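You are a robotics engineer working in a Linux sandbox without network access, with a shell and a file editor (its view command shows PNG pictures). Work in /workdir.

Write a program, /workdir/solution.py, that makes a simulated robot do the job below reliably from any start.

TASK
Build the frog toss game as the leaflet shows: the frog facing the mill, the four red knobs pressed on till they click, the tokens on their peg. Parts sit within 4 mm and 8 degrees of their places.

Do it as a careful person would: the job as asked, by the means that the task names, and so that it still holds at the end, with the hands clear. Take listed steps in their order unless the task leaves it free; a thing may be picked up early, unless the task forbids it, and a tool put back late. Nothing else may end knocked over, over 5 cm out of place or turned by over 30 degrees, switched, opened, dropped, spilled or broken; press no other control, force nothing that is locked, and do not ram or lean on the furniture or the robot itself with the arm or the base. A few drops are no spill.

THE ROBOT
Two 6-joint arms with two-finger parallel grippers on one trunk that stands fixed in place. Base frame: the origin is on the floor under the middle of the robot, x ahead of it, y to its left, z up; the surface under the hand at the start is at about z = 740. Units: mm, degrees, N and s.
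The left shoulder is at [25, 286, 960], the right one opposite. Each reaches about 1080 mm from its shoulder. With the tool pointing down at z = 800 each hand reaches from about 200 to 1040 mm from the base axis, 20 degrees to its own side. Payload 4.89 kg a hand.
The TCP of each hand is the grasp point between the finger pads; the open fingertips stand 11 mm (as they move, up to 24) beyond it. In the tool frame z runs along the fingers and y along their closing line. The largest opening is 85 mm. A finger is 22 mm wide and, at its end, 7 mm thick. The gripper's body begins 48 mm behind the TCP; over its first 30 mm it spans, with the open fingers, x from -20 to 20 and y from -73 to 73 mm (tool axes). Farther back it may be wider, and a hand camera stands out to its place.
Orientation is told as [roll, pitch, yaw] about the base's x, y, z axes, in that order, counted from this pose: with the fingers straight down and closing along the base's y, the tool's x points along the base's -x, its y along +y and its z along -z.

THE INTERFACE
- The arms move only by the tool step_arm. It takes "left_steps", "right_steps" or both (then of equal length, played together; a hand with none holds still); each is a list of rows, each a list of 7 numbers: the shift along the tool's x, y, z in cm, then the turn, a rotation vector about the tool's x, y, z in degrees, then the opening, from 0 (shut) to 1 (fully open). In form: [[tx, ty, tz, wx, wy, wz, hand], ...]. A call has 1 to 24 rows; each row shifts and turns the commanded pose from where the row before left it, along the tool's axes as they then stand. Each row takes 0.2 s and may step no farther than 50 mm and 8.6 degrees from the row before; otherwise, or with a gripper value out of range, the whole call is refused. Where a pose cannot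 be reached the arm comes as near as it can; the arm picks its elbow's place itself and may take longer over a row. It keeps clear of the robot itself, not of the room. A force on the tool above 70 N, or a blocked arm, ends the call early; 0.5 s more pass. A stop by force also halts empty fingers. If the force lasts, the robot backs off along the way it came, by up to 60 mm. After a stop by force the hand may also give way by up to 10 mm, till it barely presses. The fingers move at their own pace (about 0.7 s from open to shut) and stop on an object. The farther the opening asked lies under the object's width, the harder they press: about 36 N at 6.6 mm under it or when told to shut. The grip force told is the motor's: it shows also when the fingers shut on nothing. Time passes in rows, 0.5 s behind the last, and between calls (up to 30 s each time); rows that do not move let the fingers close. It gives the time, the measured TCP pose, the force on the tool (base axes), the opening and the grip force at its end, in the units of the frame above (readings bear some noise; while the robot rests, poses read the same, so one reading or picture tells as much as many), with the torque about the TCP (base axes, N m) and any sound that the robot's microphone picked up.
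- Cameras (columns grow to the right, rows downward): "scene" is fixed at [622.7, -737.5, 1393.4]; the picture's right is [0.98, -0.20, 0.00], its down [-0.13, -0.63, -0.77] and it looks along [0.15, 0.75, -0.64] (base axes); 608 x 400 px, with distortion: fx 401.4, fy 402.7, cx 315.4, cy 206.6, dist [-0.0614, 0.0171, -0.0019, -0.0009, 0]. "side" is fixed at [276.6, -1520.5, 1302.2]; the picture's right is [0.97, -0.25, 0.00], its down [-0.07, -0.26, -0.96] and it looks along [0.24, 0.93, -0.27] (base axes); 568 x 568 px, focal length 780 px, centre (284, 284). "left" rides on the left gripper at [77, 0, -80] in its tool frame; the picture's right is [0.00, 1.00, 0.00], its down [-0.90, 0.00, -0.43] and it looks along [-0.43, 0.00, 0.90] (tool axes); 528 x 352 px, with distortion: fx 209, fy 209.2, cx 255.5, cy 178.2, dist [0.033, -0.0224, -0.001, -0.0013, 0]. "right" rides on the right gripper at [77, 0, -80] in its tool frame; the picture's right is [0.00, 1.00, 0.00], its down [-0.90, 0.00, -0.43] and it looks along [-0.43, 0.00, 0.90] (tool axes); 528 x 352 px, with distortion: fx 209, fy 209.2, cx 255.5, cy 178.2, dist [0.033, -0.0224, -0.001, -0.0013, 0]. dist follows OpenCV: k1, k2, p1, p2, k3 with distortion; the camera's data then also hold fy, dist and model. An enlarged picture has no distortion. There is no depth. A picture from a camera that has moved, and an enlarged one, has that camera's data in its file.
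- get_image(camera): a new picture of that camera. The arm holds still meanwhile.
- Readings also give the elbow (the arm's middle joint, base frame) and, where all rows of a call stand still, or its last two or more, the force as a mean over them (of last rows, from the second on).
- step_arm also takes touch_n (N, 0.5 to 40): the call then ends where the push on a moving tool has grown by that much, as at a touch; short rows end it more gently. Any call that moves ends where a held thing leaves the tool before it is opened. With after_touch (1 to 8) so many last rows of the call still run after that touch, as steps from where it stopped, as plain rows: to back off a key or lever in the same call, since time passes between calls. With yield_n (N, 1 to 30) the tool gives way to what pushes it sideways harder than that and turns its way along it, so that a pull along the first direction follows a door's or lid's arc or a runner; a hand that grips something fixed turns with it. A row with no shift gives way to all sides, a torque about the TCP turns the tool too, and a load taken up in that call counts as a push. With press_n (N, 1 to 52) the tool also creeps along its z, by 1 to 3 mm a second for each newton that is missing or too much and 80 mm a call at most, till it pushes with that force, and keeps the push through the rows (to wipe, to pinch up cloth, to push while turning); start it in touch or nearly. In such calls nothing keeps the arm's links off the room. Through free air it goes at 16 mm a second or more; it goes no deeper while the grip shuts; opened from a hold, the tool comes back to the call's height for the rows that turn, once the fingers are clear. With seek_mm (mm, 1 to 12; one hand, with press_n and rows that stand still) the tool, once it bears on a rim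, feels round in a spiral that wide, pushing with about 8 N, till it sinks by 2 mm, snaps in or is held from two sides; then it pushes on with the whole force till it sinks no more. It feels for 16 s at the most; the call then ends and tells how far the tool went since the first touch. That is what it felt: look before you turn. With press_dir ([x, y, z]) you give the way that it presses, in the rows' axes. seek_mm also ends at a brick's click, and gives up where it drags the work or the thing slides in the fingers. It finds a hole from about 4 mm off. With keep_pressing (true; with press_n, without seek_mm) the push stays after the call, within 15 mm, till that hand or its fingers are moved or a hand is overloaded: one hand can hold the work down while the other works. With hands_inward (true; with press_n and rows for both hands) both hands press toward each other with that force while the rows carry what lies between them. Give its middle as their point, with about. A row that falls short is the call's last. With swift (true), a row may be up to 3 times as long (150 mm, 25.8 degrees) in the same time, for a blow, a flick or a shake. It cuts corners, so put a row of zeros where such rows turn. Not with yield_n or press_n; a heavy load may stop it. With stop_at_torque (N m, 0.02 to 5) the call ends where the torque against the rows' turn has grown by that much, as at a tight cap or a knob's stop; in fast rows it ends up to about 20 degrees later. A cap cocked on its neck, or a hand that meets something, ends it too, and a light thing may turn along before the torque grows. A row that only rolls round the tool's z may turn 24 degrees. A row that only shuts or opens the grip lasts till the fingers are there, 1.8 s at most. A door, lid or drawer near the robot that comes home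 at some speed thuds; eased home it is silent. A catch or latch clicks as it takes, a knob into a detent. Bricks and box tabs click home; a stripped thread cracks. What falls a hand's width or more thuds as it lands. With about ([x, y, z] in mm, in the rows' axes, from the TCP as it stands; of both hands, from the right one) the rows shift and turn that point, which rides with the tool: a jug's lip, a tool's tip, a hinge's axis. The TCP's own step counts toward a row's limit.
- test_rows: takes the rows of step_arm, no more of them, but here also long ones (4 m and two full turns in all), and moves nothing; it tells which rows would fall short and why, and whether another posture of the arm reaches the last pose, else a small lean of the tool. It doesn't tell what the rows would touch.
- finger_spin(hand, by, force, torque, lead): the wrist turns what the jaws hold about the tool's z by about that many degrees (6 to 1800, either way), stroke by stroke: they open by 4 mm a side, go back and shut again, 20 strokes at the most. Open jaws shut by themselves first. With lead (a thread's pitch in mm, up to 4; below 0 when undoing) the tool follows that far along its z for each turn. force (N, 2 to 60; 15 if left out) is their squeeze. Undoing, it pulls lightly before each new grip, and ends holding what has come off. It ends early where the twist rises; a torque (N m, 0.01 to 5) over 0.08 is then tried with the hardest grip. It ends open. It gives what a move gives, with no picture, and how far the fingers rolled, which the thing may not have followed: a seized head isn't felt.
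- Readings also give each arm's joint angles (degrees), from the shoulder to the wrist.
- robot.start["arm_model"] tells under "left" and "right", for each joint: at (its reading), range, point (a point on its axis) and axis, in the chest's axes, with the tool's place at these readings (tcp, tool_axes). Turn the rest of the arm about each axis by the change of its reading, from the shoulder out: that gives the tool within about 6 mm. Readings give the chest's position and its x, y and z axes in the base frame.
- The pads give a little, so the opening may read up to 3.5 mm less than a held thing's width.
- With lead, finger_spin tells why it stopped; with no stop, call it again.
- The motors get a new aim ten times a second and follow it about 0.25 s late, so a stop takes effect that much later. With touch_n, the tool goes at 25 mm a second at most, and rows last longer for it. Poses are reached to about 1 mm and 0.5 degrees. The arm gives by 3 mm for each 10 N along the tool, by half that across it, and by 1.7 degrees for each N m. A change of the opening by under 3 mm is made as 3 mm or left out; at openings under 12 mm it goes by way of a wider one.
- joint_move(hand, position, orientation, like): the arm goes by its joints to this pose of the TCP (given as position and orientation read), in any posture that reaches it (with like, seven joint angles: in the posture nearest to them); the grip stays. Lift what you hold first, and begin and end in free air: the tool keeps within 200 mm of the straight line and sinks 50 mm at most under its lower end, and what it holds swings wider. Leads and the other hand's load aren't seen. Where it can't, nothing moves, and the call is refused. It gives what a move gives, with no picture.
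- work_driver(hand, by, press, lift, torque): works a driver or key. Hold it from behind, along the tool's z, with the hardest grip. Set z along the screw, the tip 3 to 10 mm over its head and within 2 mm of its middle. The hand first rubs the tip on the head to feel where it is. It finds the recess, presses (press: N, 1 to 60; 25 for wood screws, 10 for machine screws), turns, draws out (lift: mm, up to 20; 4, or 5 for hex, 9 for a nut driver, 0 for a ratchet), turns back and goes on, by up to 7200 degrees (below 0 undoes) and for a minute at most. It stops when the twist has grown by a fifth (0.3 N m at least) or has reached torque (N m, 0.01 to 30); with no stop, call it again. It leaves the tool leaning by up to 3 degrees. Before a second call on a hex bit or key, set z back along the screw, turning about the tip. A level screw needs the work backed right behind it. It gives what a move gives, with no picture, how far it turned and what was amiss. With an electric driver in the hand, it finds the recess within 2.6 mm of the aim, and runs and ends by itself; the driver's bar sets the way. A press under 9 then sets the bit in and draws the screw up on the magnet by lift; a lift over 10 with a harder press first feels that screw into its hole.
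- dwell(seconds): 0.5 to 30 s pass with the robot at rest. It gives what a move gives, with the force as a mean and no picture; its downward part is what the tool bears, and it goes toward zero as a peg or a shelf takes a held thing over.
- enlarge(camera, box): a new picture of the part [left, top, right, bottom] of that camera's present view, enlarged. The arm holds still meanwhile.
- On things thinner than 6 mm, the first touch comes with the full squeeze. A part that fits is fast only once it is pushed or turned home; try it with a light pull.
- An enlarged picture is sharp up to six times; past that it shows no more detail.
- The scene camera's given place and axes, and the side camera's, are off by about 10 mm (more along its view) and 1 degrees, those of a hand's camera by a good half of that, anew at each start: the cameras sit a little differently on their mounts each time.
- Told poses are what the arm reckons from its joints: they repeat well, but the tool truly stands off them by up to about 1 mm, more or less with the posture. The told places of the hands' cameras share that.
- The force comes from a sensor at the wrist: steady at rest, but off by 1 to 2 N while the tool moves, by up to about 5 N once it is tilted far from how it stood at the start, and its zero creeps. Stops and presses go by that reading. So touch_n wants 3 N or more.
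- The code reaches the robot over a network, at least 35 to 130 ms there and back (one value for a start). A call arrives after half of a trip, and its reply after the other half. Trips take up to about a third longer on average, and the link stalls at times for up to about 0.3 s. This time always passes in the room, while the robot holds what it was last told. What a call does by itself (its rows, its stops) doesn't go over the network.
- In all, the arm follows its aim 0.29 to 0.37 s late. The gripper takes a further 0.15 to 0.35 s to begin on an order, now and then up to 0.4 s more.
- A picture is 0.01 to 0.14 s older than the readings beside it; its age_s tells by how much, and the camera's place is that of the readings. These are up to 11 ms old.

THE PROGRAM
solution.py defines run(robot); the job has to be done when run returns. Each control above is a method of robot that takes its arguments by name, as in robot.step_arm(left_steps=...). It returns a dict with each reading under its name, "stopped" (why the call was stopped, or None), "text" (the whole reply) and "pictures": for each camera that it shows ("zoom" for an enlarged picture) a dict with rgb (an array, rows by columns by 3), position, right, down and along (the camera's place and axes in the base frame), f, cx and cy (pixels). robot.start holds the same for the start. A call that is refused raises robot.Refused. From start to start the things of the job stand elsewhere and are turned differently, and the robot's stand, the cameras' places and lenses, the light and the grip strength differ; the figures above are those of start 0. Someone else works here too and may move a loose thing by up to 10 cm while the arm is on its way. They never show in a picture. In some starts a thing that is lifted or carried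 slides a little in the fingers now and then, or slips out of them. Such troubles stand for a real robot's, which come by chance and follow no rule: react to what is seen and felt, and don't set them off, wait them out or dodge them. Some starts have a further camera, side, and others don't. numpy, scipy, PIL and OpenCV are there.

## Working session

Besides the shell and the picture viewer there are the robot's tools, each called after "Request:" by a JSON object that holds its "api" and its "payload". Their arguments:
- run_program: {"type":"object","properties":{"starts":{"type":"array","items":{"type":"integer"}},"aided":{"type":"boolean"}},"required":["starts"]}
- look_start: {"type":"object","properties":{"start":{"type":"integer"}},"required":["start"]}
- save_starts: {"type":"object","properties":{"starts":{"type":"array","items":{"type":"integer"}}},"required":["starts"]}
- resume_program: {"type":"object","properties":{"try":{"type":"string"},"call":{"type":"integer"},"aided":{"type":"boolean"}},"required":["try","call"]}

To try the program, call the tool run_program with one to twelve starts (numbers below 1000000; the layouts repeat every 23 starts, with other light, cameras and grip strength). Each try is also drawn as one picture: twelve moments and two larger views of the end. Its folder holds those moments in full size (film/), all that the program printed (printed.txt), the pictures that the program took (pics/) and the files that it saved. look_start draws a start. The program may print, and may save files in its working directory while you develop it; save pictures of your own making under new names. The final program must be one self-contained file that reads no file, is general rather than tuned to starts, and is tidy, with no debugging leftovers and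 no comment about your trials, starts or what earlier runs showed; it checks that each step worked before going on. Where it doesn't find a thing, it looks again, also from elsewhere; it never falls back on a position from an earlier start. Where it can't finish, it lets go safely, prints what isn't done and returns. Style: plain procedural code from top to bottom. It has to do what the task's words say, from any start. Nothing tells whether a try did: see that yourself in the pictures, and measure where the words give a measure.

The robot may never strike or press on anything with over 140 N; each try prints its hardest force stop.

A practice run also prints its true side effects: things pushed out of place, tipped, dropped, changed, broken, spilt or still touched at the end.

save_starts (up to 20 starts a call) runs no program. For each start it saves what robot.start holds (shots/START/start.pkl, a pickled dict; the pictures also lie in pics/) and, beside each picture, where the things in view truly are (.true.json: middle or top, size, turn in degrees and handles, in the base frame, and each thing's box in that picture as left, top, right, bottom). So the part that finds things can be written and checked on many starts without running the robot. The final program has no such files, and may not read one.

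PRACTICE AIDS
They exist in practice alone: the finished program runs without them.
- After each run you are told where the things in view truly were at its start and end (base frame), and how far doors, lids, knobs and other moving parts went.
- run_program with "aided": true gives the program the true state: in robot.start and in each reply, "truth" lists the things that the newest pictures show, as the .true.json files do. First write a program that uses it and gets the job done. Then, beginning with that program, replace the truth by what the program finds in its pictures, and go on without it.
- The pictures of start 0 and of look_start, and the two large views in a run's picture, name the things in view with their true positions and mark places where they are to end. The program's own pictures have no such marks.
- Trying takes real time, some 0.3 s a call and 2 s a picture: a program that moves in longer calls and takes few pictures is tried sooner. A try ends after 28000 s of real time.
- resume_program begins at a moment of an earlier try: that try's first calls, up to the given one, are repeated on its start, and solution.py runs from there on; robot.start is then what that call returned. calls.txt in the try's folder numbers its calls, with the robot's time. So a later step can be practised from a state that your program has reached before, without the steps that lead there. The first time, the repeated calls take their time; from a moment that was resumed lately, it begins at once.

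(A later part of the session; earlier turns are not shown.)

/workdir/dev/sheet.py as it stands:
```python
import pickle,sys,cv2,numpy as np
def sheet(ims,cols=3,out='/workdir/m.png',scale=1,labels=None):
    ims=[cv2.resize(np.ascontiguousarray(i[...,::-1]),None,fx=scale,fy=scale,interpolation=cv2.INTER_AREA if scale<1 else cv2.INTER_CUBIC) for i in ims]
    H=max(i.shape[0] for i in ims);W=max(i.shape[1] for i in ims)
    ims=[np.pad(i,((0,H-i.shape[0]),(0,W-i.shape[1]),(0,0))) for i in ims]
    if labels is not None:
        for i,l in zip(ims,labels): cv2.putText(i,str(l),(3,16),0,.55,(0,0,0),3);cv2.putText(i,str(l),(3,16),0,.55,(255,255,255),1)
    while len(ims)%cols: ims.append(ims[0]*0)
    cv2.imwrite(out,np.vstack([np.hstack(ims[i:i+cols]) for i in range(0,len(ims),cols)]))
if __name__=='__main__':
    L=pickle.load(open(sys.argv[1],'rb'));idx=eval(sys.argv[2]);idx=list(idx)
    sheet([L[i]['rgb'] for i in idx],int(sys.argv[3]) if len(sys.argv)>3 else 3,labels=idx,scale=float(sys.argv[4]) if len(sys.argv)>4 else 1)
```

View /workdir/m.png

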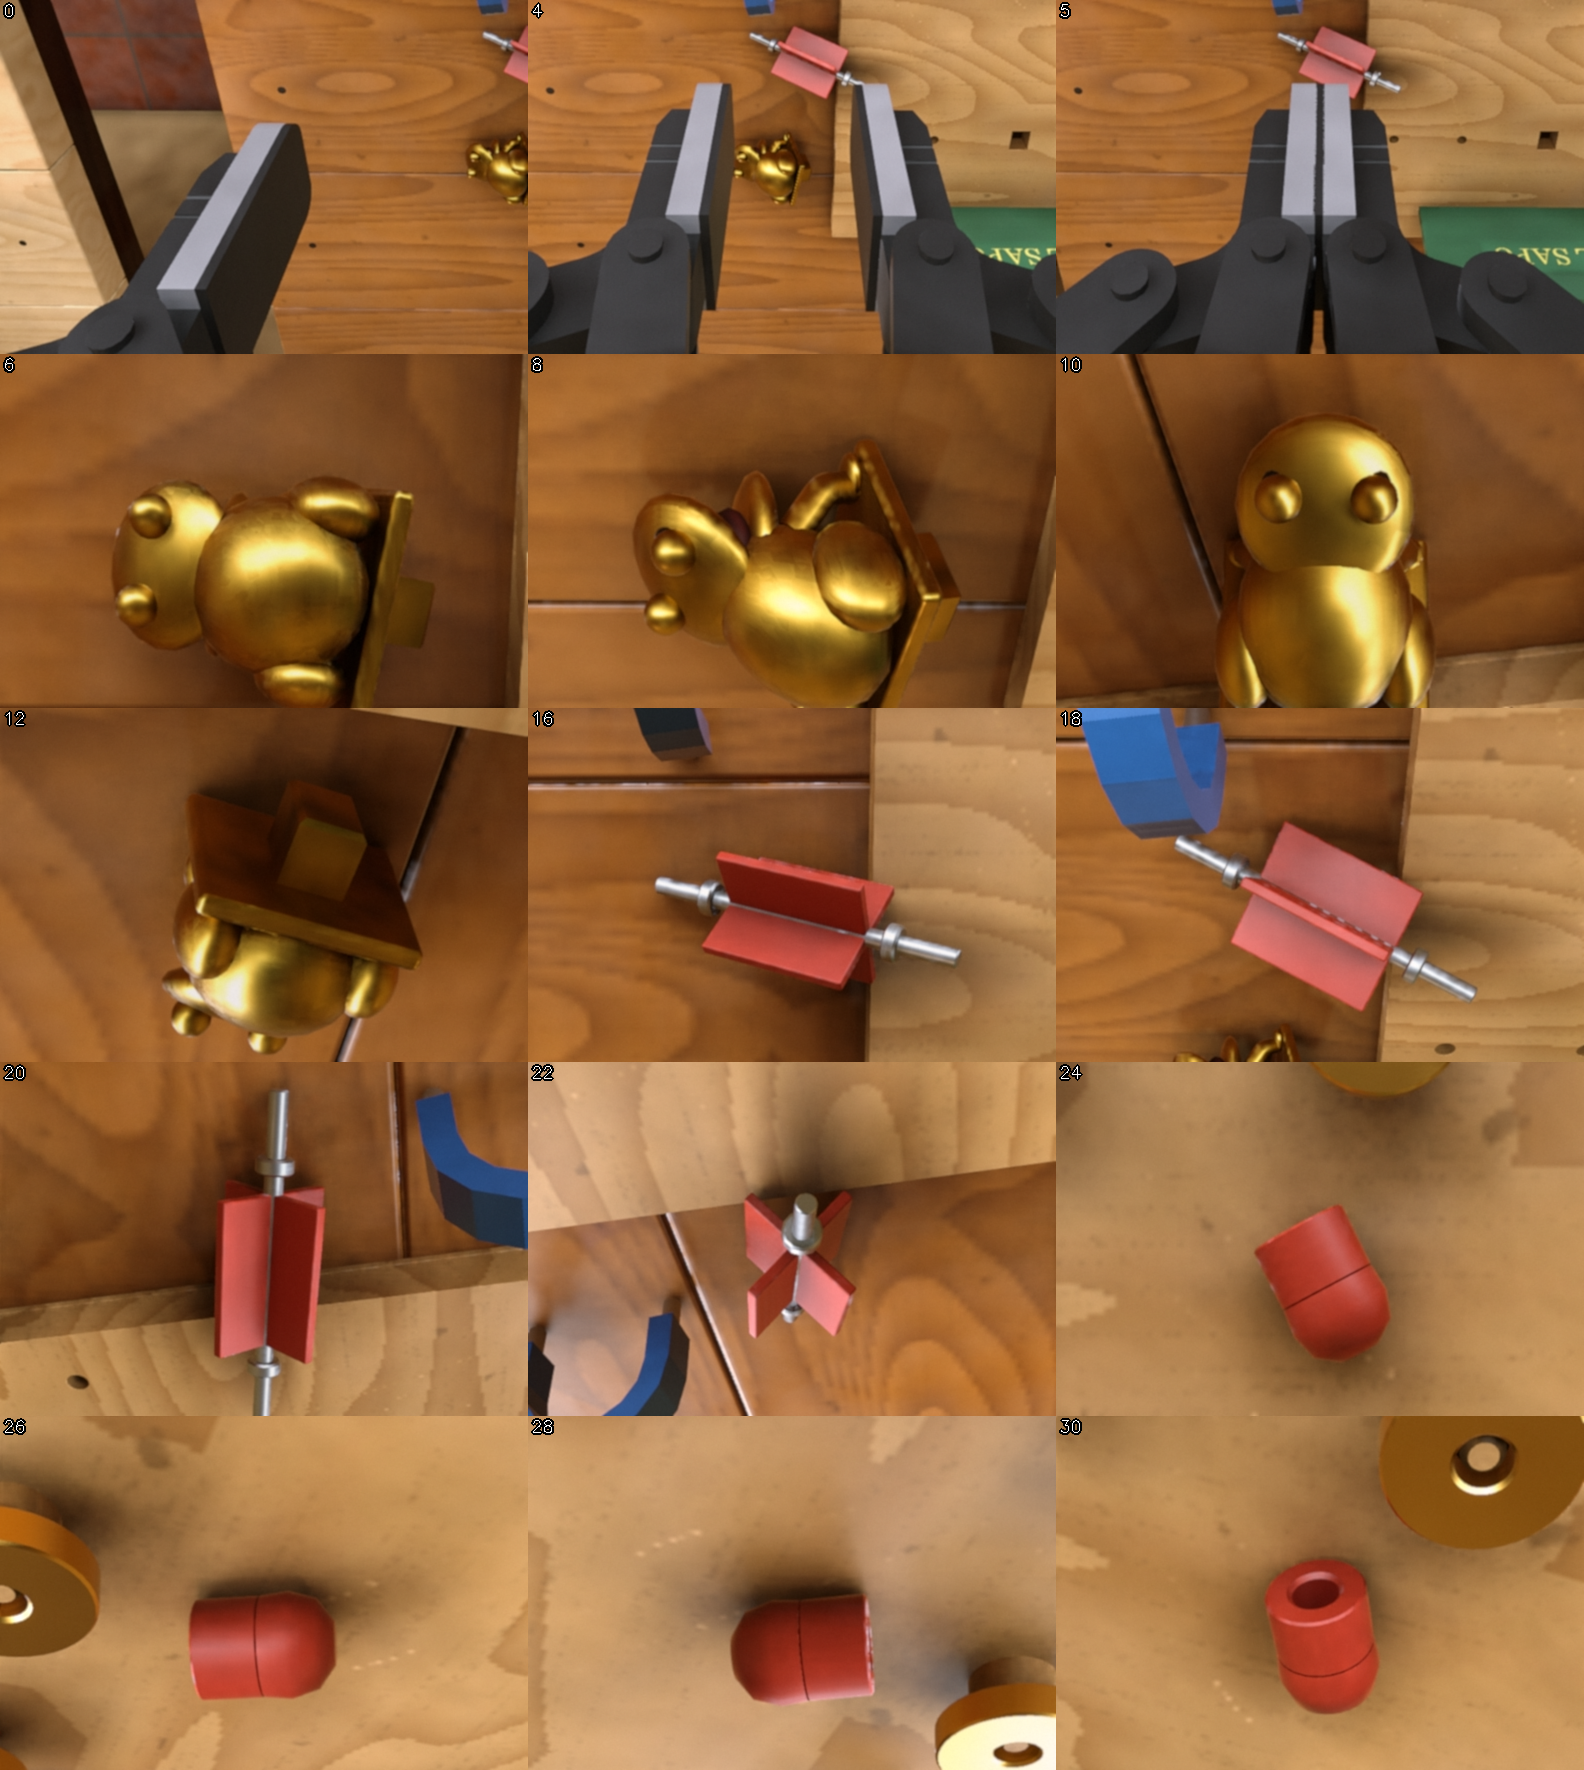

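```bash
cd /workdir; python3 dev/sheet.py runs/007_start21/log.pkl "[32,34,36,38,40,42,44,46,48,50,56,58]"; python3 - <<'E'
import pickle,sys
sys.path.insert(0,'/workdir/dev')
from sheet import sheet
L=pickle.load(open('/workdir/runs/006_start3/log.pkl','rb'))
idx=[49,50,55,56,40,41,61,62,63,64,65,66]
sheet([L[i]['rgb'] for i in idx],3,'/workdir/m2.png',labels=idx)
E
```

```text
(no output)
```

View /workdir/m.png

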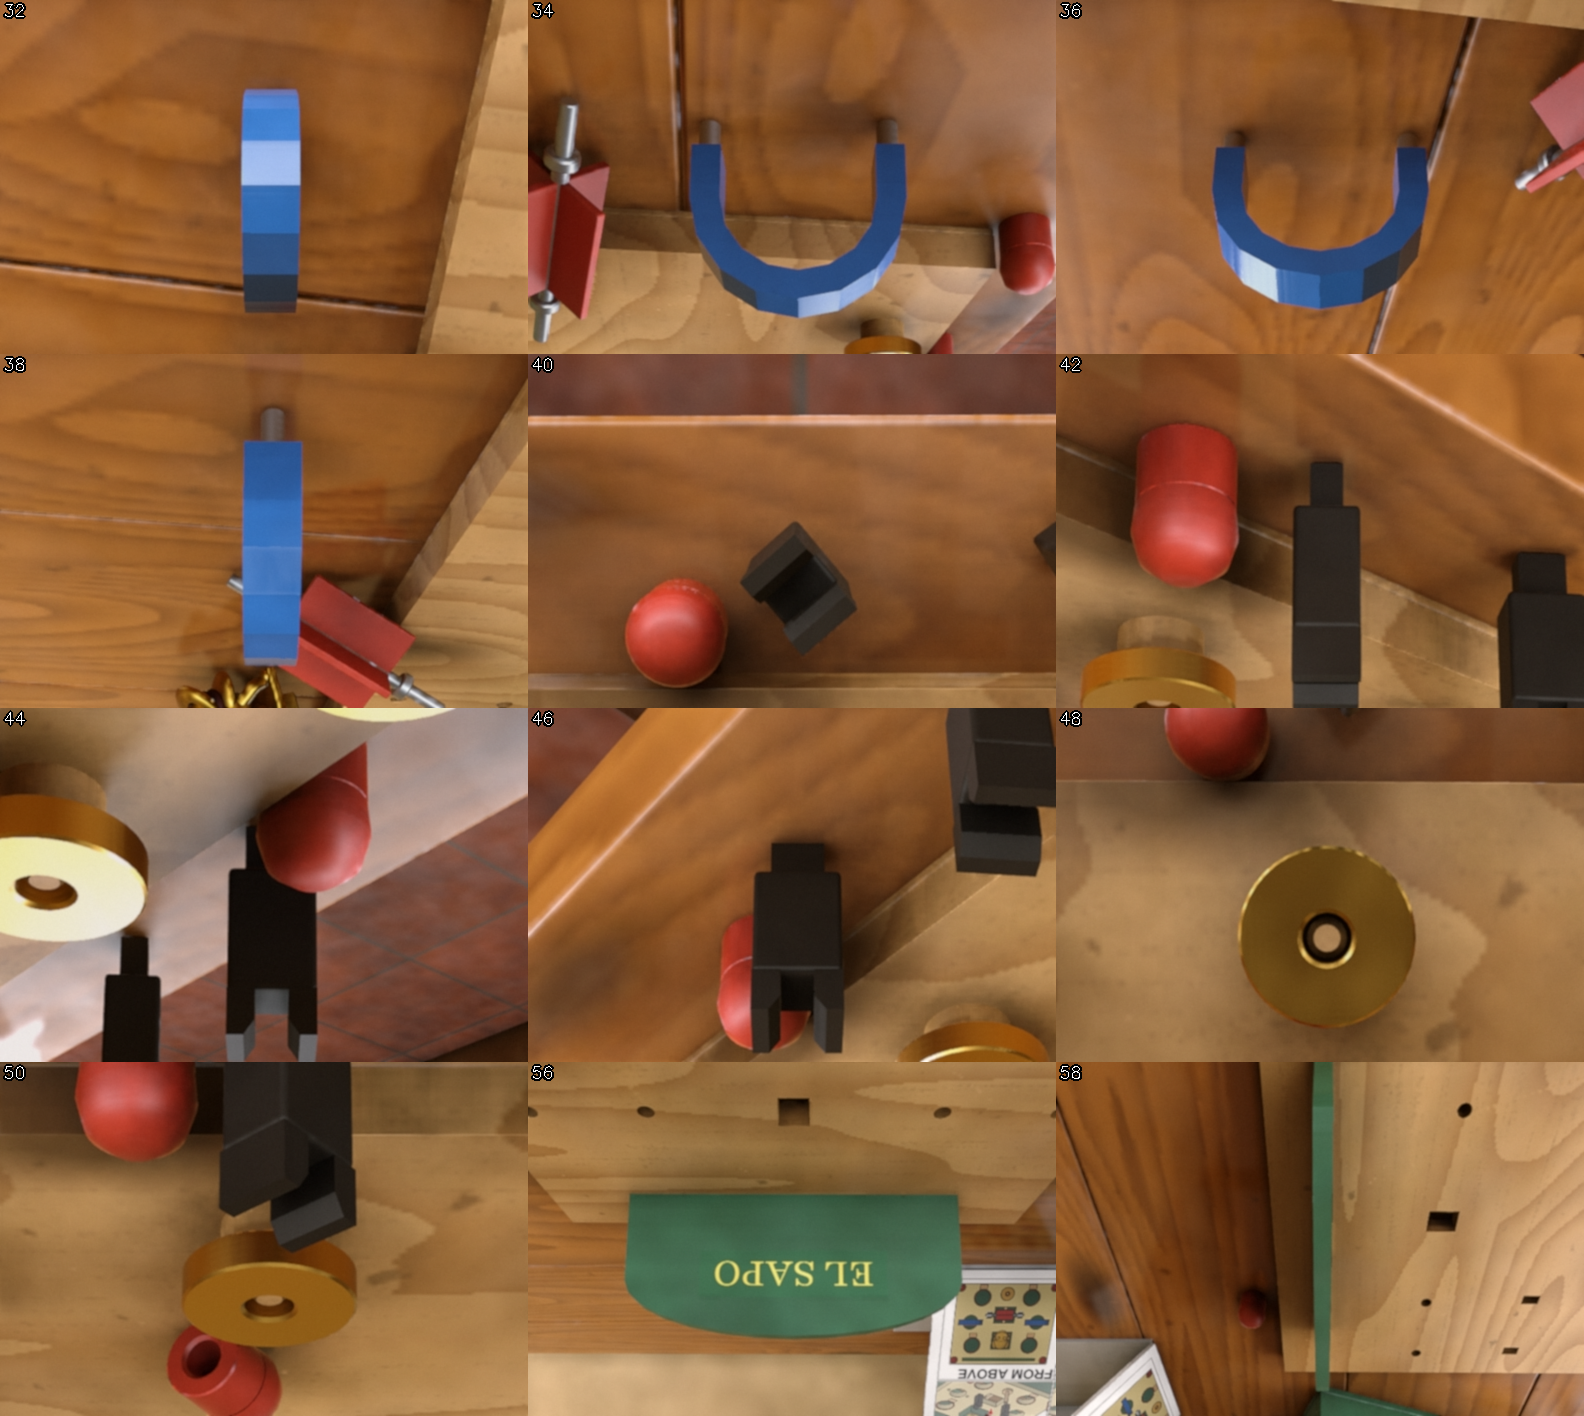

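View /workdir/m2.png

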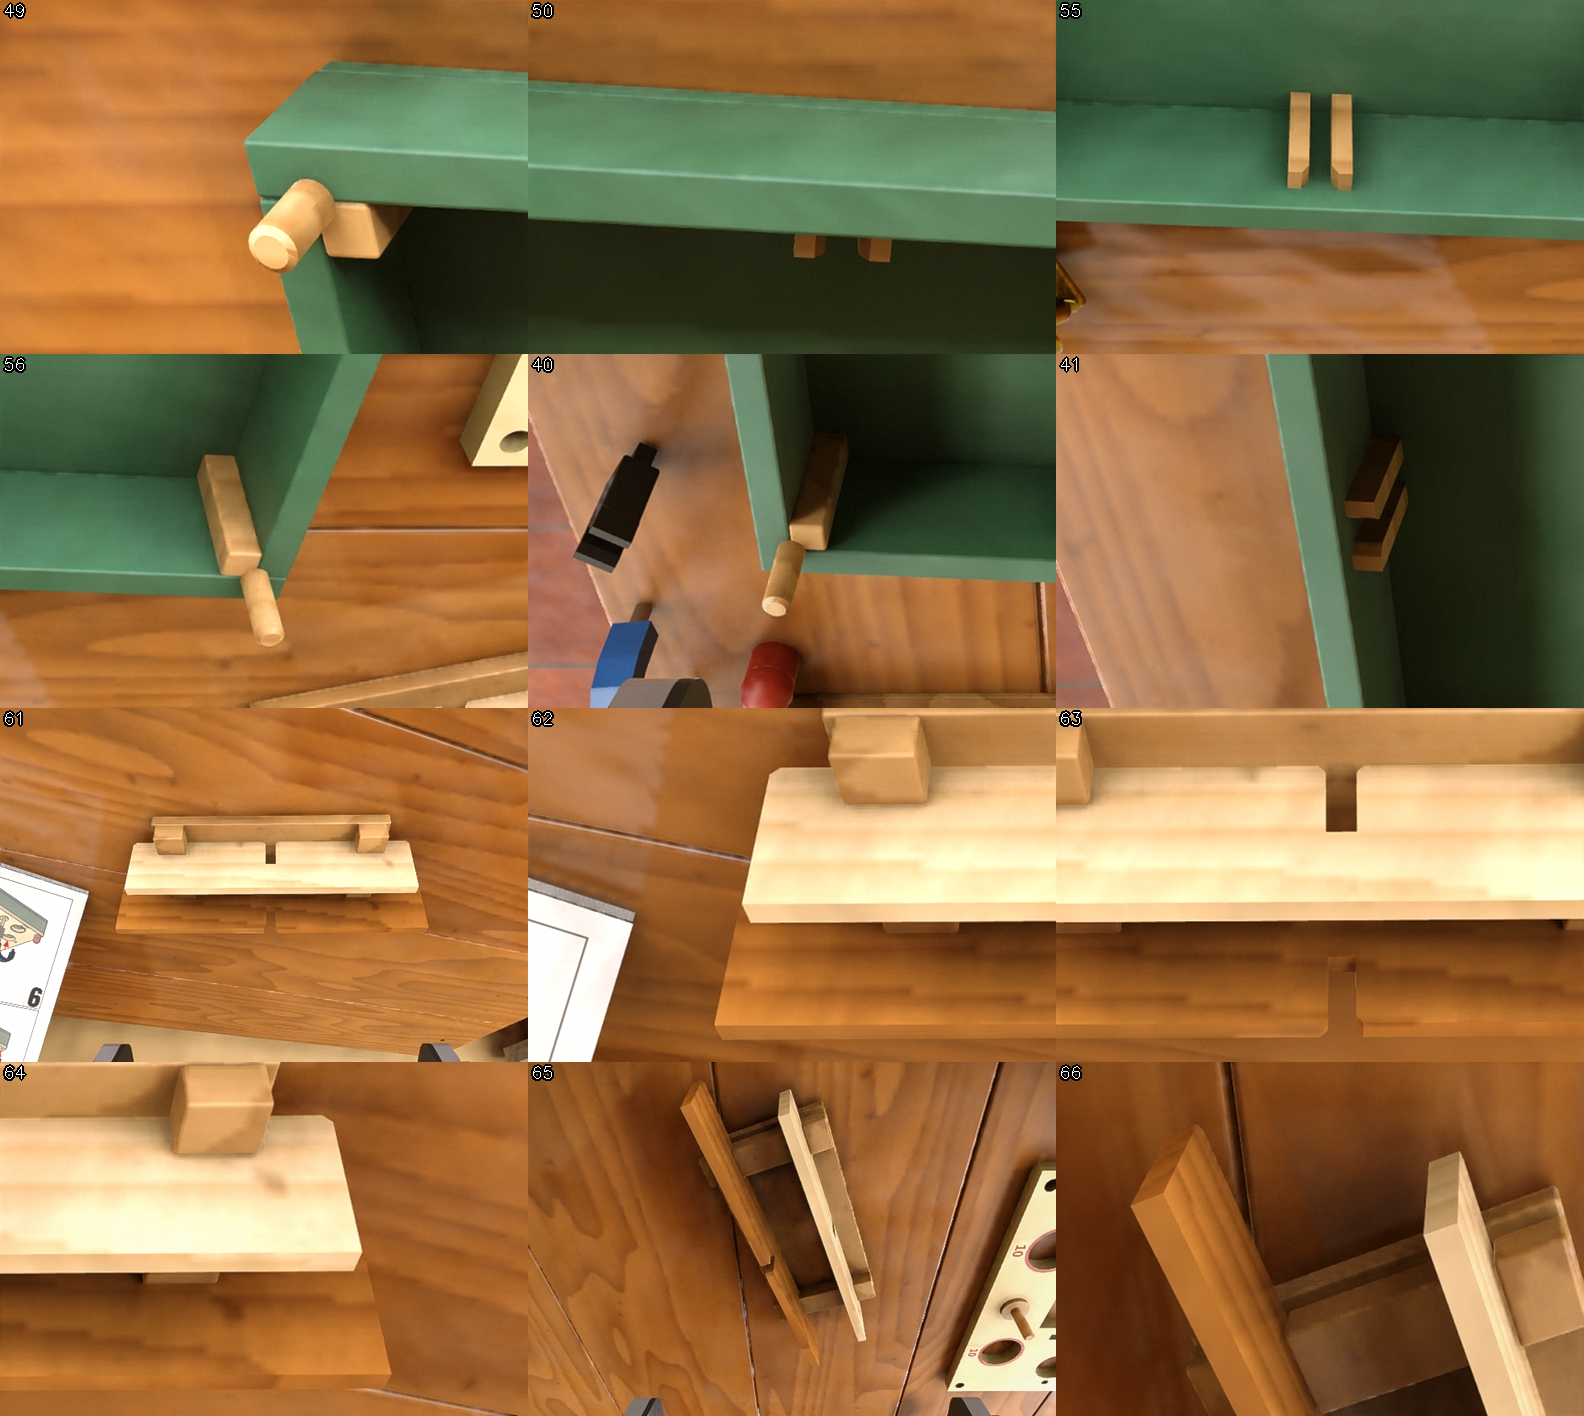

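```bash
cd /workdir; cat > dev/ba.py <<'E'
import pickle,sys,cv2,numpy as np,itertools
from scipy.spatial.transform import Rotation as Rot
from scipy.optimize import least_squares
from scipy.sparse import lil_matrix
def axes(z):
    M=np.array([z['right'],z['down'],z['along']]).T
    u,_,v=np.linalg.svd(M);return u@v
def rays(z,uv): return np.c_[(uv[:,0]-z['cx'])/z['f'],(uv[:,1]-z['cy'])/z['f'],np.ones(len(uv))]
def ground(p,R,d,h):
    d=d@R.T;return p+d*((h-p[2])/d[:,2])[:,None]
def feats(z):
    R=axes(z);p=z['position'];H,W=z['rgb'].shape[:2]
    c=ground(p,R,rays(z,np.array([[W/2,H/2]])),745)[0]
    s=min(2.5,z['f']/np.linalg.norm(c-p));N=700
    K=np.array([[z['f'],0,z['cx']],[0,z['f'],z['cy']],[0,0,1]])
    A=np.array([[0,1/s,c[0]-N/2/s-p[0]],[1/s,0,c[1]-N/2/s-p[1]],[0,0,745-p[2]]])
    Hm=K@R.T@A
    g=cv2.cvtColor(z['rgb'],cv2.COLOR_RGB2GRAY)
    im=cv2.warpPerspective(g,Hm,(N,N),flags=cv2.WARP_INVERSE_MAP|cv2.INTER_CUBIC,borderMode=cv2.BORDER_REPLICATE)
    m=cv2.warpPerspective(np.ones_like(g),Hm,(N,N),flags=cv2.WARP_INVERSE_MAP|cv2.INTER_NEAREST)
    m=cv2.erode(m,np.ones((9,9)))
    k,d=cv2.SIFT_create(1500,contrastThreshold=.008,enable_precise_upscale=True).detectAndCompute(im,m)
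    if d is None: return np.zeros((0,3)),np.zeros((0,128),np.float32),np.zeros((0,3))
    uv=cv2.perspectiveTransform(np.array([[x.pt for x in k]]),Hm)[0]
    r=rays(z,uv);return r,d,ground(p,R,r,745)
def run(L,idx):
    F={i:feats(L[i]) for i in idx}
    poses=[];pid={}
    for i,z in enumerate(L):
        for k,P in enumerate(poses):
            if np.linalg.norm(P[0][0]-z['position'])<2 and np.abs(P[1][0]-axes(z)).max()<.01: pid[i]=k;P[0].append(z['position']);P[1].append(axes(z));break
        else: pid[i]=len(poses);poses.append(([z['position']],[axes(z)]))
    P0=np.array([np.mean(P[0],0) for P in poses]);Q0=np.array([Rot.from_matrix(P[1]).mean().as_matrix() for P in poses])
    M=[]
    for i,j in itertools.combinations(idx,2):
        if pid[i]==pid[j] or len(F[i][0])<5 or len(F[j][0])<5: continue
        ms=cv2.BFMatcher().knnMatch(F[i][1],F[j][1],k=2)
        g=[(a.queryIdx,a.trainIdx) for a,b in ms if a.distance<.7*b.distance and np.linalg.norm(F[i][2][a.queryIdx]-F[j][2][a.trainIdx])<30]
        if len(g)<6: continue
        for a,b in g[::max(1,len(g)//40)]: M.append((pid[i],pid[j],*F[i][0][a],*F[j][0][b]))
    M=np.array(M);I=M[:,0].astype(int);J=M[:,1].astype(int);print(len(M),'matches',np.bincount(np.r_[I,J],minlength=len(P0)))
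    n=len(P0)
    def cams(x):
        d=x[7:].reshape(-1,6) if len(x)>7 else np.zeros((n,6))
        R=Rot.from_rotvec(d[:,3:],degrees=True).as_matrix()@Q0@Rot.from_rotvec(x[3:6],degrees=True).as_matrix()
        return P0+Q0@x[:3]+d[:,:3],R
    def res(x,on=None):
        p,R=cams(x);a=np.einsum('nij,nj->ni',R[I],M[:,2:5]);b=np.einsum('nij,nj->ni',R[J],M[:,5:8])
        c=np.cross(a,b);c/=np.linalg.norm(c,axis=1)[:,None]
        e=((p[I]-p[J])*c).sum(1)
        A=p[I]+a*((x[6]-p[I,2])/a[:,2])[:,None];B=p[J]+b*((x[6]-p[J,2])/b[:,2])[:,None]
        t=np.cross(c,[0,0,1.]);t/=np.linalg.norm(t,axis=1)[:,None]
        return e,((A-B)*t).sum(1)
    x=np.r_[np.zeros(6),740.]
    for sc in (3,1,.4):
        x=least_squares(lambda x:np.r_[res(x)],x,loss='cauchy',f_scale=sc).x
        print(x.round(2),np.median(np.abs(res(x)[0])))
    x=np.r_[x,np.zeros(6*n)];w=np.tile([1/.5]*3+[1/.05]*3,n)*.2
    for sc in (.4,.2,.15,.15):
        e,t=res(x);w1=1/np.sqrt(1+(e/sc)**2)*(abs(e)<8*sc);w2=w1/np.sqrt(1+(t/sc)**2)*(abs(t)<8*sc)
        x=least_squares(lambda x:np.r_[res(x)[0]*w1,res(x)[1]*w2,x[7:]*w],x,max_nfev=4).x
        print(x[:7].round(2),np.median(np.abs(res(x)[0])),x[7:].reshape(-1,6).std(0).round(2))
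    p,R=cams(x)
    for i,z in enumerate(L): z['P']=p[pid[i]];z['Q']=R[pid[i]];z['pid']=pid[i]
    return x
if __name__=='__main__':
    L=pickle.load(open(sys.argv[1],'rb'))
    run(L,[i for i,z in enumerate(L) if z['tag']!='finger'])
    pickle.dump(L,open(sys.argv[2],'wb'))
E
time python3 dev/ba.py runs/006_start3/log.pkl dev/L6.pkl; time python3 dev/ba.py runs/007_start21/log.pkl dev/L7.pkl
```

```text
5233 matches [1386 1306 2294 1387 1662  749  615  396  178  123  118   71  181]
[-1.700e+00 -4.100e-01 -1.251e+01  1.000e-01 -5.300e-01  1.900e-01
  7.504e+02] 0.6297824161068604
[-1.7100e+00 -1.6000e-01 -1.2560e+01  1.6000e-01 -5.3000e-01  2.0000e-01
  7.5064e+02] 0.6284538197852884
[-1.7000e+00 -1.3000e-01 -1.2560e+01  1.7000e-01 -5.4000e-01  2.1000e-01
  7.5061e+02] 0.6245855065042667
[-7.2000e-01 -9.1000e-01 -9.9500e+00  1.6000e-01 -5.6000e-01  3.0000e-01
  7.5283e+02] 0.5624039328450365 [1.18 1.45 0.33 0.03 0.04 0.04]
[-1.4500e+00 -5.6000e-01 -1.1810e+01  1.5000e-01 -5.6000e-01  3.0000e-01
  7.5139e+02] 0.554407959381124 [0.37 0.44 0.11 0.02 0.03 0.03]
[-1.590e+00 -5.600e-01 -1.209e+01  1.400e-01 -5.600e-01  2.900e-01
  7.510e+02] 0.5516765671009907 [0.26 0.27 0.11 0.02 0.02 0.02]
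[-1.6000e+00 -6.1000e-01 -1.2060e+01  1.4000e-01 -5.6000e-01  2.9000e-01
  7.5093e+02] 0.5499913010477808 [0.26 0.27 0.12 0.02 0.02 0.02]
6141 matches [   0  583  506  343  600 1171  791  694  720  727  127  403  620  885
  222  512  173  303   47  129  256  554  153  253  554  377  579]
[ 6.1000e-01 -6.7700e+00 -8.3000e+00 -1.0000e-02 -2.2000e-01 -2.2000e-01
  7.5505e+02] 0.2881327404949836
[ 6.0000e-01 -6.7000e+00 -8.3900e+00  1.0000e-02 -2.2000e-01 -2.2000e-01
  7.5524e+02] 0.2800435080075263
[ 6.0000e-01 -6.7000e+00 -8.4000e+00  1.0000e-02 -2.2000e-01 -2.2000e-01
  7.5526e+02] 0.27900751217392017
[ 5.9000e-01 -6.8300e+00 -7.1600e+00  3.0000e-02 -2.2000e-01 -2.0000e-01
  7.5564e+02] 0.23054395409286954 [0.59 0.55 0.15 0.02 0.02 0.02]
[ 6.2000e-01 -6.6800e+00 -7.9800e+00  4.0000e-02 -2.2000e-01 -2.0000e-01
  7.5544e+02] 0.2254351923487058 [0.24 0.24 0.14 0.02 0.02 0.02]
[ 6.4000e-01 -6.6500e+00 -8.1500e+00  4.0000e-02 -2.2000e-01 -2.0000e-01
  7.5538e+02] 0.22395221710687707 [0.19 0.2  0.15 0.02 0.02 0.02]
[ 6.4000e-01 -6.6600e+00 -8.1500e+00  4.0000e-02 -2.2000e-01 -2.0000e-01
  7.5537e+02] 0.22335302203736873 [0.2  0.2  0.15 0.02 0.02 0.02]
real	0m14.375s
user	0m22.640s
sys	0m0.987s

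real	0m19.690s
user	0m30.718s
sys	0m0.713s
```

```bash
cd /workdir; cat > dev/t1.py <<'E'
import pickle,cv2,numpy as np,sys
sys.path.insert(0,'dev')
from ba import *
np.set_printoptions(suppress=True,precision=3,linewidth=150)
for f,prs in (('dev/L6.pkl',[(0,1),(2,3),(4,5),(8,9),(30,31),(30,38),(48,56),(57,58),(61,62)]),('dev/L7.pkl',[(16,17),(18,19),(32,33),(54,55),(58,59)])):
  L=pickle.load(open(f,'rb'))
  for i,j in prs:
    a,b=L[i],L[j]
    if a['f']<b['f']: a,b=b,a
    s=b['f']/a['f']
    # warp b into a
    A=np.array([[s,0,b['cx']-s*a['cx']],[0,s,b['cy']-s*a['cy']]],np.float32)
    ga=cv2.GaussianBlur(cv2.cvtColor(a['rgb'],7).astype(np.float32),(0,0),.7/s);gb=cv2.cvtColor(b['rgb'],7).astype(np.float32)
    cc,W=cv2.findTransformECC(ga,gb,A.copy(),cv2.MOTION_AFFINE,(3,100,1e-7),None,1)
    c=np.array([264,177,1.])
    print(i,j,a['f'],b['f'],round(cc,3),'shift in coarse px',W@c-A@c,'scale',W[0,0]/s,W[1,1]/s,'told diff',a['position']-b['position'],Rot.from_matrix(axes(a).T@axes(b)).as_rotvec(degrees=True))
E
python3 dev/t1.py
```

```text
0 1 422.1 185.8 0.991 shift in coarse px [-0.217 -0.202] scale 1.0010146 1.0018858 told diff [0. 0. 0.] [0. 0. 0.]
2 3 422.1 185.8 0.993 shift in coarse px [-0.271 -0.221] scale 1.0008757 1.0000117 told diff [ 0.  -0.1  0. ] [0. 0. 0.]
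4 5 421.9 185.8 0.994 shift in coarse px [-0.179 -0.223] scale 1.0010773 1.0008434 told diff [0. 0. 0.] [0.004 0.    0.   ]
8 9 421.9 185.8 0.992 shift in coarse px [-0.233 -0.24 ] scale 1.0011976 1.0007682 told diff [0. 0. 0.] [-0.     0.003  0.001]
30 31 1270.8 315.8 0.994 shift in coarse px [-0.42  -0.277] scale 0.99290645 0.9946876 told diff [0.  0.1 0. ] [0. 0. 0.]
30 38 1263.3 315.8 0.981 shift in coarse px [-0.15  -0.363] scale 0.9971816 0.9985113 told diff [0.  0.1 0. ] [0.    0.003 0.003]
48 56 1261.8 315.8 0.979 shift in coarse px [-0.135 -0.324] scale 0.9910286 0.9924797 told diff [0. 0. 0.] [-0.    -0.003 -0.   ]
57 58 1261.8 421.6 0.99 shift in coarse px [-0.108 -0.494] scale 1.0001092 0.99982315 told diff [0. 0. 0.] [0.003 0.001 0.   ]
61 62 1264.8 422.1 0.992 shift in coarse px [-0.302 -0.186] scale 0.9993614 1.0040693 told diff [0. 0. 0.] [0. 0. 0.]
16 17 838.5 314.7 0.988 shift in coarse px [-0.321 -0.247] scale 1.0005406 1.0009466 told diff [0. 0. 0.] [-0.003  0.    -0.   ]
18 19 839.2 314.7 0.98 shift in coarse px [-0.259 -0.374] scale 1.00079 1.0003694 told diff [0. 0. 0.] [0. 0. 0.]
32 33 839.2 314.7 0.982 shift in coarse px [-0.146 -0.37 ] scale 1.0034428 1.0004082 told diff [0. 0. 0.] [-0.    -0.001  0.003]
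54 55 526.6 314.7 0.983 shift in coarse px [-0.205 -0.23 ] scale 1.000408 0.998288 told diff [0.1 0.  0. ] [-0.    -0.002  0.002]
58 59 526.6 314.7 0.996 shift in coarse px [-0.179 -0.09 ] scale 0.9993247 0.9985095 told diff [0. 0. 0.] [0. 0. 0.]
```

```bash
cd /workdir; sed -i "s/(uv\[:,0\]-z\['cx'\])/(uv[:,0]+.5-z['cx'])/; s/(uv\[:,1\]-z\['cy'\])/(uv[:,1]+.5-z['cy'])/" dev/ba.py
python3 - <<'E'
import re
s=open('/workdir/dev/ba.py').read()
s=s.replace("    n=len(P0)\n","    n=len(P0);pickle.dump((M,P0,Q0),open(sys.argv[2]+'.m','wb'))\n")
open('/workdir/dev/ba.py','w').write(s)
E
python3 dev/ba.py runs/006_start3/log.pkl dev/L6.pkl >/dev/null; python3 dev/ba.py runs/007_start21/log.pkl dev/L7.pkl > /dev/null
cat > dev/t1.py <<'E'
import pickle,cv2,numpy as np,sys
sys.path.insert(0,'dev')
from ba import *
np.set_printoptions(suppress=True,precision=3,linewidth=150)
for f in ('dev/L6.pkl.m','dev/L7.pkl.m'):
    M,P0,Q0=pickle.load(open(f,'rb'));I=M[:,0].astype(int);J=M[:,1].astype(int);n=len(P0)
    def res(x,full=False):
        x=np.r_[x,np.zeros(9+6*n-len(x))];d=x[9:].reshape(-1,6)
        R=Rot.from_rotvec(d[:,3:],degrees=True).as_matrix()@Q0@Rot.from_rotvec(x[3:6],degrees=True).as_matrix();p=P0+Q0@x[:3]+d[:,:3]
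        def und(r):
            g=1+x[6]/100+x[7]/100*(r[:,0]**2+r[:,1]**2);return r*np.c_[g,g*(1+x[8]/100),np.ones(len(r))]
        a=np.einsum('nij,nj->ni',R[I],und(M[:,2:5]));b=np.einsum('nij,nj->ni',R[J],und(M[:,5:8]))
        c=np.cross(a,b);cn=np.linalg.norm(c,axis=1);e=((p[I]-p[J])*c).sum(1)/cn
        if not full: return e
        t=(np.cross(p[J]-p[I],b)*c).sum(1)/cn**2
        return p[I]+a*t[:,None]
    for k in (6,7,9):
        x=np.zeros(k)
        for sc in (2,.5,.2): x=least_squares(res,x,loss='cauchy',f_scale=sc).x
        print(x,np.median(abs(res(x))))
        X=res(x,True);h,b=np.histogram(X[abs(res(x))<.3,2],np.arange(730,765,1));print(h)
    for k in (6,9):
      y=np.r_[x[:k],np.zeros(9-k+6*n)];w=np.r_[[0]*k,[1e3]*(9-k),np.tile([1/.5]*3+[1/.05]*3,n)*.2]
      for sc in (.5,.2,.1):
        e=res(y);w1=1/np.sqrt(1+(e/sc)**2)*(abs(e)<8*sc)
        y=least_squares(lambda y:np.r_[res(y)*w1,y*w],y,max_nfev=4).x
      print(y[:9],np.median(abs(res(y))),y[9:].reshape(-1,6).std(0));X=res(y,True);h,b=np.histogram(X[abs(res(y))<.3,2],np.arange(730,765,1));print(h)
E
python3 dev/t1.py
```

```text
[ -1.915  -0.364 -11.882   0.279  -0.583   0.225] 0.5129147963939964
[  0   5   1  11  17  15  37  80  89  62  28  17  18  18  22  23  27  68 128 295 278 158  49  25  27  15  11   2   5   5   1   2   3   3]
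[-1.795 -0.211 -9.975  0.312 -0.603  0.224  0.605] 0.5103601063769347
[  2   4   2  11  13  28  35  73  96  58  33  14  26  16  25  21  31  66 150 277 285 165  53  26  30  12  14   2   7   4   2   2   3   2]
[-1.774 -0.111 -9.982  0.324 -0.606  0.221  0.614 -0.027  0.042] 0.5099030508023727
[  2   5   2  11  12  27  36  76  98  58  29  16  23  17  24  20  31  64 142 277 301 161  49  25  30  13  12   2   6   5   2   2   3   2]
[ -1.849  -0.514 -11.472   0.244  -0.595   0.263   0.      0.      0.   ] 0.49428832695801367 [0.293 0.089 0.158 0.025 0.026 0.02 ]
[  1   1   4   9   9  19  29  41 109  89  52  21  24  14  25  18  27  38  62 193 293 385  96  32  21  25  13   2   7   5   4   3   0   1]
[ -1.822  -0.527 -10.829   0.26   -0.602   0.26    0.323  -0.045   0.008] 0.47959988538140613 [0.282 0.087 0.11  0.023 0.025 0.021]
[  1   1   5  10  13  23  27  71 111  84  33  18  22  19  16  27  38  44 107 282 353 290  46  19  17  32   6   5   7   4   2   2   0   4]
[ 0.448 -6.873 -8.233  0.078 -0.258 -0.226] 0.27306744634550323
[   2    1    1    2    2    6    7   28  194  529   64    5    8    7    4    4    2    2    4    8    5    5   20   70  784 1191   91   19   14
    4    4    7    5    4]
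[ 0.44  -6.869 -8.342  0.079 -0.256 -0.225 -0.049] 0.27376128879003286
[   2    1    1    2    1    7    7   27  195  524   63    5    8    7    4    4    2    2    4    9    4    4   21   72  776 1189   90   17   15
    5    3    7    5    4]
[ 0.454 -6.98  -8.399  0.06  -0.258 -0.227 -0.035 -0.015 -0.074] 0.27278122794433574
[   1    2    1    2    3    9    3   26  190  532   62    5    8    6    4    5    2    3    4    7    4    4   22   71  772 1202   91   21   14
    3    3    7    6    4]
[ 0.462 -6.802 -8.155  0.085 -0.254 -0.218  0.    -0.     0.   ] 0.2233068023312039 [0.138 0.154 0.1   0.016 0.012 0.013]
[   2    1    1    2    1    6   14   19  143  631   69   13   11    7    2    3    2    4    1   11    3    5    9   54  470 1737  113   20   16
    5    7    2    8    2]
[ 0.456 -6.787 -8.208  0.086 -0.253 -0.218 -0.016 -0.035 -0.005] 0.2223478090037997 [0.135 0.155 0.099 0.016 0.012 0.013]
[   2    0    2    2    1    7   14   18  138  634   70   12   12    6    2    3    2    4    1   11    3    5   10   56  449 1759  110   21   17
    4    7    2    8    2]
```

```bash
cd /workdir; python3 - <<'E'
s=open('/workdir/dev/ba.py').read()
a=s.index("    x=np.r_[np.zeros(6),740.]");b=s.index("    p,R=cams(x)\n    for i,z")
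s=s[:a]+'''    x=np.r_[np.zeros(6),740.]
    for sc in (2,.5,.2):
        x[:6]=least_squares(lambda y:res(np.r_[y,740])[0],x[:6],loss='cauchy',f_scale=sc).x
    x=np.r_[x,np.zeros(6*n)];w=np.tile([1/.4]*3+[1/.04]*3,n)*.3
    for sc in (.4,.2,.15,.1):
        e,t=res(x);w1=1/np.sqrt(1+(e/sc)**2)*(abs(e)<5*sc)
        x=least_squares(lambda x:np.r_[res(x)[0]*w1,x[6]-740,x[7:]*w],x,max_nfev=4).x
        e=res(x)[0];print(x[:7].round(2),np.median(np.abs(e[abs(e)<1])),(abs(e)<1).mean(),x[7:].reshape(-1,6).std(0).round(2))
'''+s[b:]
s=s.replace("    m=cv2.erode","    m=cv2.warpPerspective((z['rgb'][...,0].astype(int)-z['rgb'][...,2]>12).astype(np.uint8),Hm,(N,N),flags=cv2.WARP_INVERSE_MAP|cv2.INTER_NEAREST)\n    m=cv2.erode")
s=s.replace("def axes","np.set_printoptions(suppress=True,precision=3,linewidth=150)\ndef axes")
open('/workdir/dev/ba.py','w').write(s)
E
python3 dev/ba.py runs/006_start3/log.pkl dev/L6.pkl ; python3 dev/ba.py runs/007_start21/log.pkl dev/L7.pkl
cat > dev/t1.py <<'E'
import pickle,cv2,numpy as np,sys
sys.path.insert(0,'dev')
from ba import *
L=pickle.load(open('dev/L6.pkl','rb'))
def rect(z,c,ex,ey,s,W,H):
    K=np.array([[z['f'],0,z['cx']-.5],[0,z['f'],z['cy']-.5],[0,0,1]]);ex=np.array(ex,float);ey=np.array(ey,float)
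    A=np.array([ex/s,ey/s,c-ex*W/2/s-ey*H/2/s-z['P']]).T
    return cv2.warpPerspective(z['rgb'],K@z['Q'].T@A,(W,H),flags=cv2.WARP_INVERSE_MAP|cv2.INTER_CUBIC)
c=np.array([674,411,750.5])
for idx in ([1],range(24,30),range(18,24)):
  for i in idx:
    im=rect(L[i],c,[0,1,0],[1,0,0],6,1560,1320)
    f=im.astype(float);m=((f[...,1]>.8*f[...,0])&(f[...,1]<1.0*f[...,0])&(f[...,1]>150))
    cs,hi=cv2.findContours(m.astype(np.uint8),cv2.RETR_CCOMP,cv2.CHAIN_APPROX_NONE)
    out=[]
    for k,h in zip(cs,hi[0]):
        if cv2.contourArea(k)>500 and (h[3]>=0 or i==1):
            (x,y),(w,hh),a=cv2.minAreaRect(k)
            if a>45: w,hh=hh,w
            out.append('(%.1f,%.1f %.1fx%.1f)'%((x-780)/6,-(y-660)/6,(w-1)/6,(hh-1)/6))
    print(i,' '.join(out))
E
python3 dev/t1.py
```

```text
4855 matches [1288 1209 2013 1327 1597  760  578  348  139  116   97   62  176]
[ -1.79  -0.65 -11.48   0.24  -0.58   0.24 740.  ] 0.31192652511832364 0.7149330587023687 [0.31 0.19 0.07 0.02 0.02 0.02]
[ -1.9   -0.64 -11.85   0.23  -0.58   0.24 740.  ] 0.30500629394579726 0.7134912461380021 [0.19 0.08 0.1  0.02 0.01 0.02]
[ -1.91  -0.66 -11.92   0.22  -0.59   0.24 740.  ] 0.30057208568944693 0.7130792996910401 [0.16 0.08 0.12 0.02 0.01 0.02]
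[ -1.92  -0.67 -11.97   0.22  -0.58   0.24 740.  ] 0.3003717929104077 0.7124613800205973 [0.13 0.08 0.13 0.01 0.01 0.02]
5802 matches [   0  574  534  293  530 1075  693  656  671  763  120  392  561  767  239  503  204  323   65  129  204  548  148  259  488  316  549]
[  0.45  -6.81  -8.01   0.09  -0.26  -0.22 740.  ] 0.17618237244933255 0.8522923129955188 [0.12 0.16 0.08 0.01 0.01 0.01]
[  0.45  -6.78  -8.17   0.09  -0.25  -0.22 740.  ] 0.17215724039790387 0.8516028955532575 [0.11 0.12 0.09 0.01 0.01 0.01]
[  0.44  -6.79  -8.21   0.09  -0.25  -0.22 740.  ] 0.16988911595261413 0.8507411237504309 [0.11 0.12 0.09 0.01 0.01 0.01]
[  0.44  -6.81  -8.25   0.08  -0.25  -0.22 740.  ] 0.16968030734143902 0.8503964150293002 [0.11 0.11 0.09 0.01 0.01 0.01]
1 (52.9,-80.5 22.2x5.6) (-63.3,-80.1 19.7x4.4) (-0.7,0.0 240.5x200.3) (54.0,-92.6 4.8x7.3) (59.3,-92.4 5.2x7.7) (-62.1,-92.2 4.7x7.2) (-56.6,-92.0 5.3x7.5) (108.7,-90.4 8.7x8.8) (-111.1,-89.7 8.9x8.7) (-1.1,-76.0 22.8x22.5) (56.9,-66.5 41.1x41.0) (-59.1,-66.1 41.1x41.3) (36.0,-24.1 6.5x10.0) (-37.8,-24.1 6.5x10.3) (-0.9,-23.9 49.9x40.3) (104.0,-6.5 6.4x6.6) (54.1,-6.4 6.2x6.4) (-55.8,-6.1 6.4x6.2) (-105.8,-5.7 6.5x6.2) (79.0,-6.2 35.5x34.8) (-80.7,-5.3 35.7x34.6) (69.1,25.6 10.7x7.7) (-71.0,26.0 10.8x7.5) (-0.5,31.1 51.7x68.5) (69.3,51.5 41.0x41.1) (-70.8,52.0 41.1x41.0) (59.3,87.4 7.3x7.5) (-60.6,87.9 7.4x7.4) (109.3,89.4 8.7x8.9) (-110.5,90.1 8.8x8.7)
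24 (-74.0,24.9 5.5x7.7) (-68.4,25.0 5.3x7.8) (-70.9,51.0 41.0x41.1) (-60.7,87.2 7.6x7.6) (-110.6,89.3 9.1x9.0)
25 
26 (71.6,24.6 5.3x7.7) (65.9,24.6 5.3x7.7) (69.1,50.7 41.0x41.0) (59.2,86.8 7.6x7.6) (109.0,88.7 9.0x9.0)
27 (-62.2,-92.8 5.2x7.5) (-56.7,-92.8 5.5x8.0) (-111.1,-90.3 9.0x9.2) (-59.1,-66.9 41.2x41.3) (-38.1,-24.8 6.7x10.7) (-55.9,-6.7 6.7x6.5) (-105.9,-6.6 6.7x6.7)
28 (53.7,-93.2 5.2x7.7) (59.2,-93.1 5.5x8.0) (-62.2,-92.9 5.2x7.7) (-56.7,-92.9 5.5x8.0) (-59.2,-67.0 41.1x41.3) (35.8,-24.8 6.7x10.5) (-38.1,-24.7 6.7x10.5) (-1.1,-24.7 50.0x40.2) (53.8,-6.9 6.7x6.7) (-56.0,-6.7 6.6x6.7)
29 (59.2,-93.2 5.3x7.8) (53.8,-93.1 5.0x7.7) (108.4,-90.8 9.0x9.0) (56.8,-67.2 41.2x41.2) (35.8,-24.8 6.8x10.7) (103.8,-6.9 6.7x6.7) (53.9,-6.9 6.8x6.7)
18 (-73.6,25.7 5.3x7.5) (-67.8,25.8 5.2x7.7) (-70.4,51.7 41.0x41.1) (-60.3,87.6 7.7x7.7)
19 (3.8,32.1 64.2x68.0)
20 (103.7,-6.8 6.7x6.6) (54.0,-6.6 6.6x6.7) (78.8,-6.4 35.7x35.1) (71.9,25.2 5.3x7.7) (66.2,25.3 5.3x7.5) (69.4,51.3 41.0x41.1) (59.3,87.2 7.6x7.6) (109.0,89.0 8.9x9.0)
21 (-61.8,-92.3 5.0x7.2) (-56.2,-92.3 5.2x7.5)
22 (6.1,-77.2 37.6x26.0) (35.9,-24.5 6.6x10.6) (-37.8,-24.2 6.7x10.7) (-1.0,-24.1 49.9x39.8)
23 (54.1,-92.6 5.0x7.3) (59.6,-92.6 5.0x7.7) (108.5,-90.4 8.8x8.7) (57.0,-66.6 40.8x41.0) (36.0,-24.5 6.5x10.5) (103.8,-6.7 6.3x6.6) (54.0,-6.6 6.6x6.6)
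```

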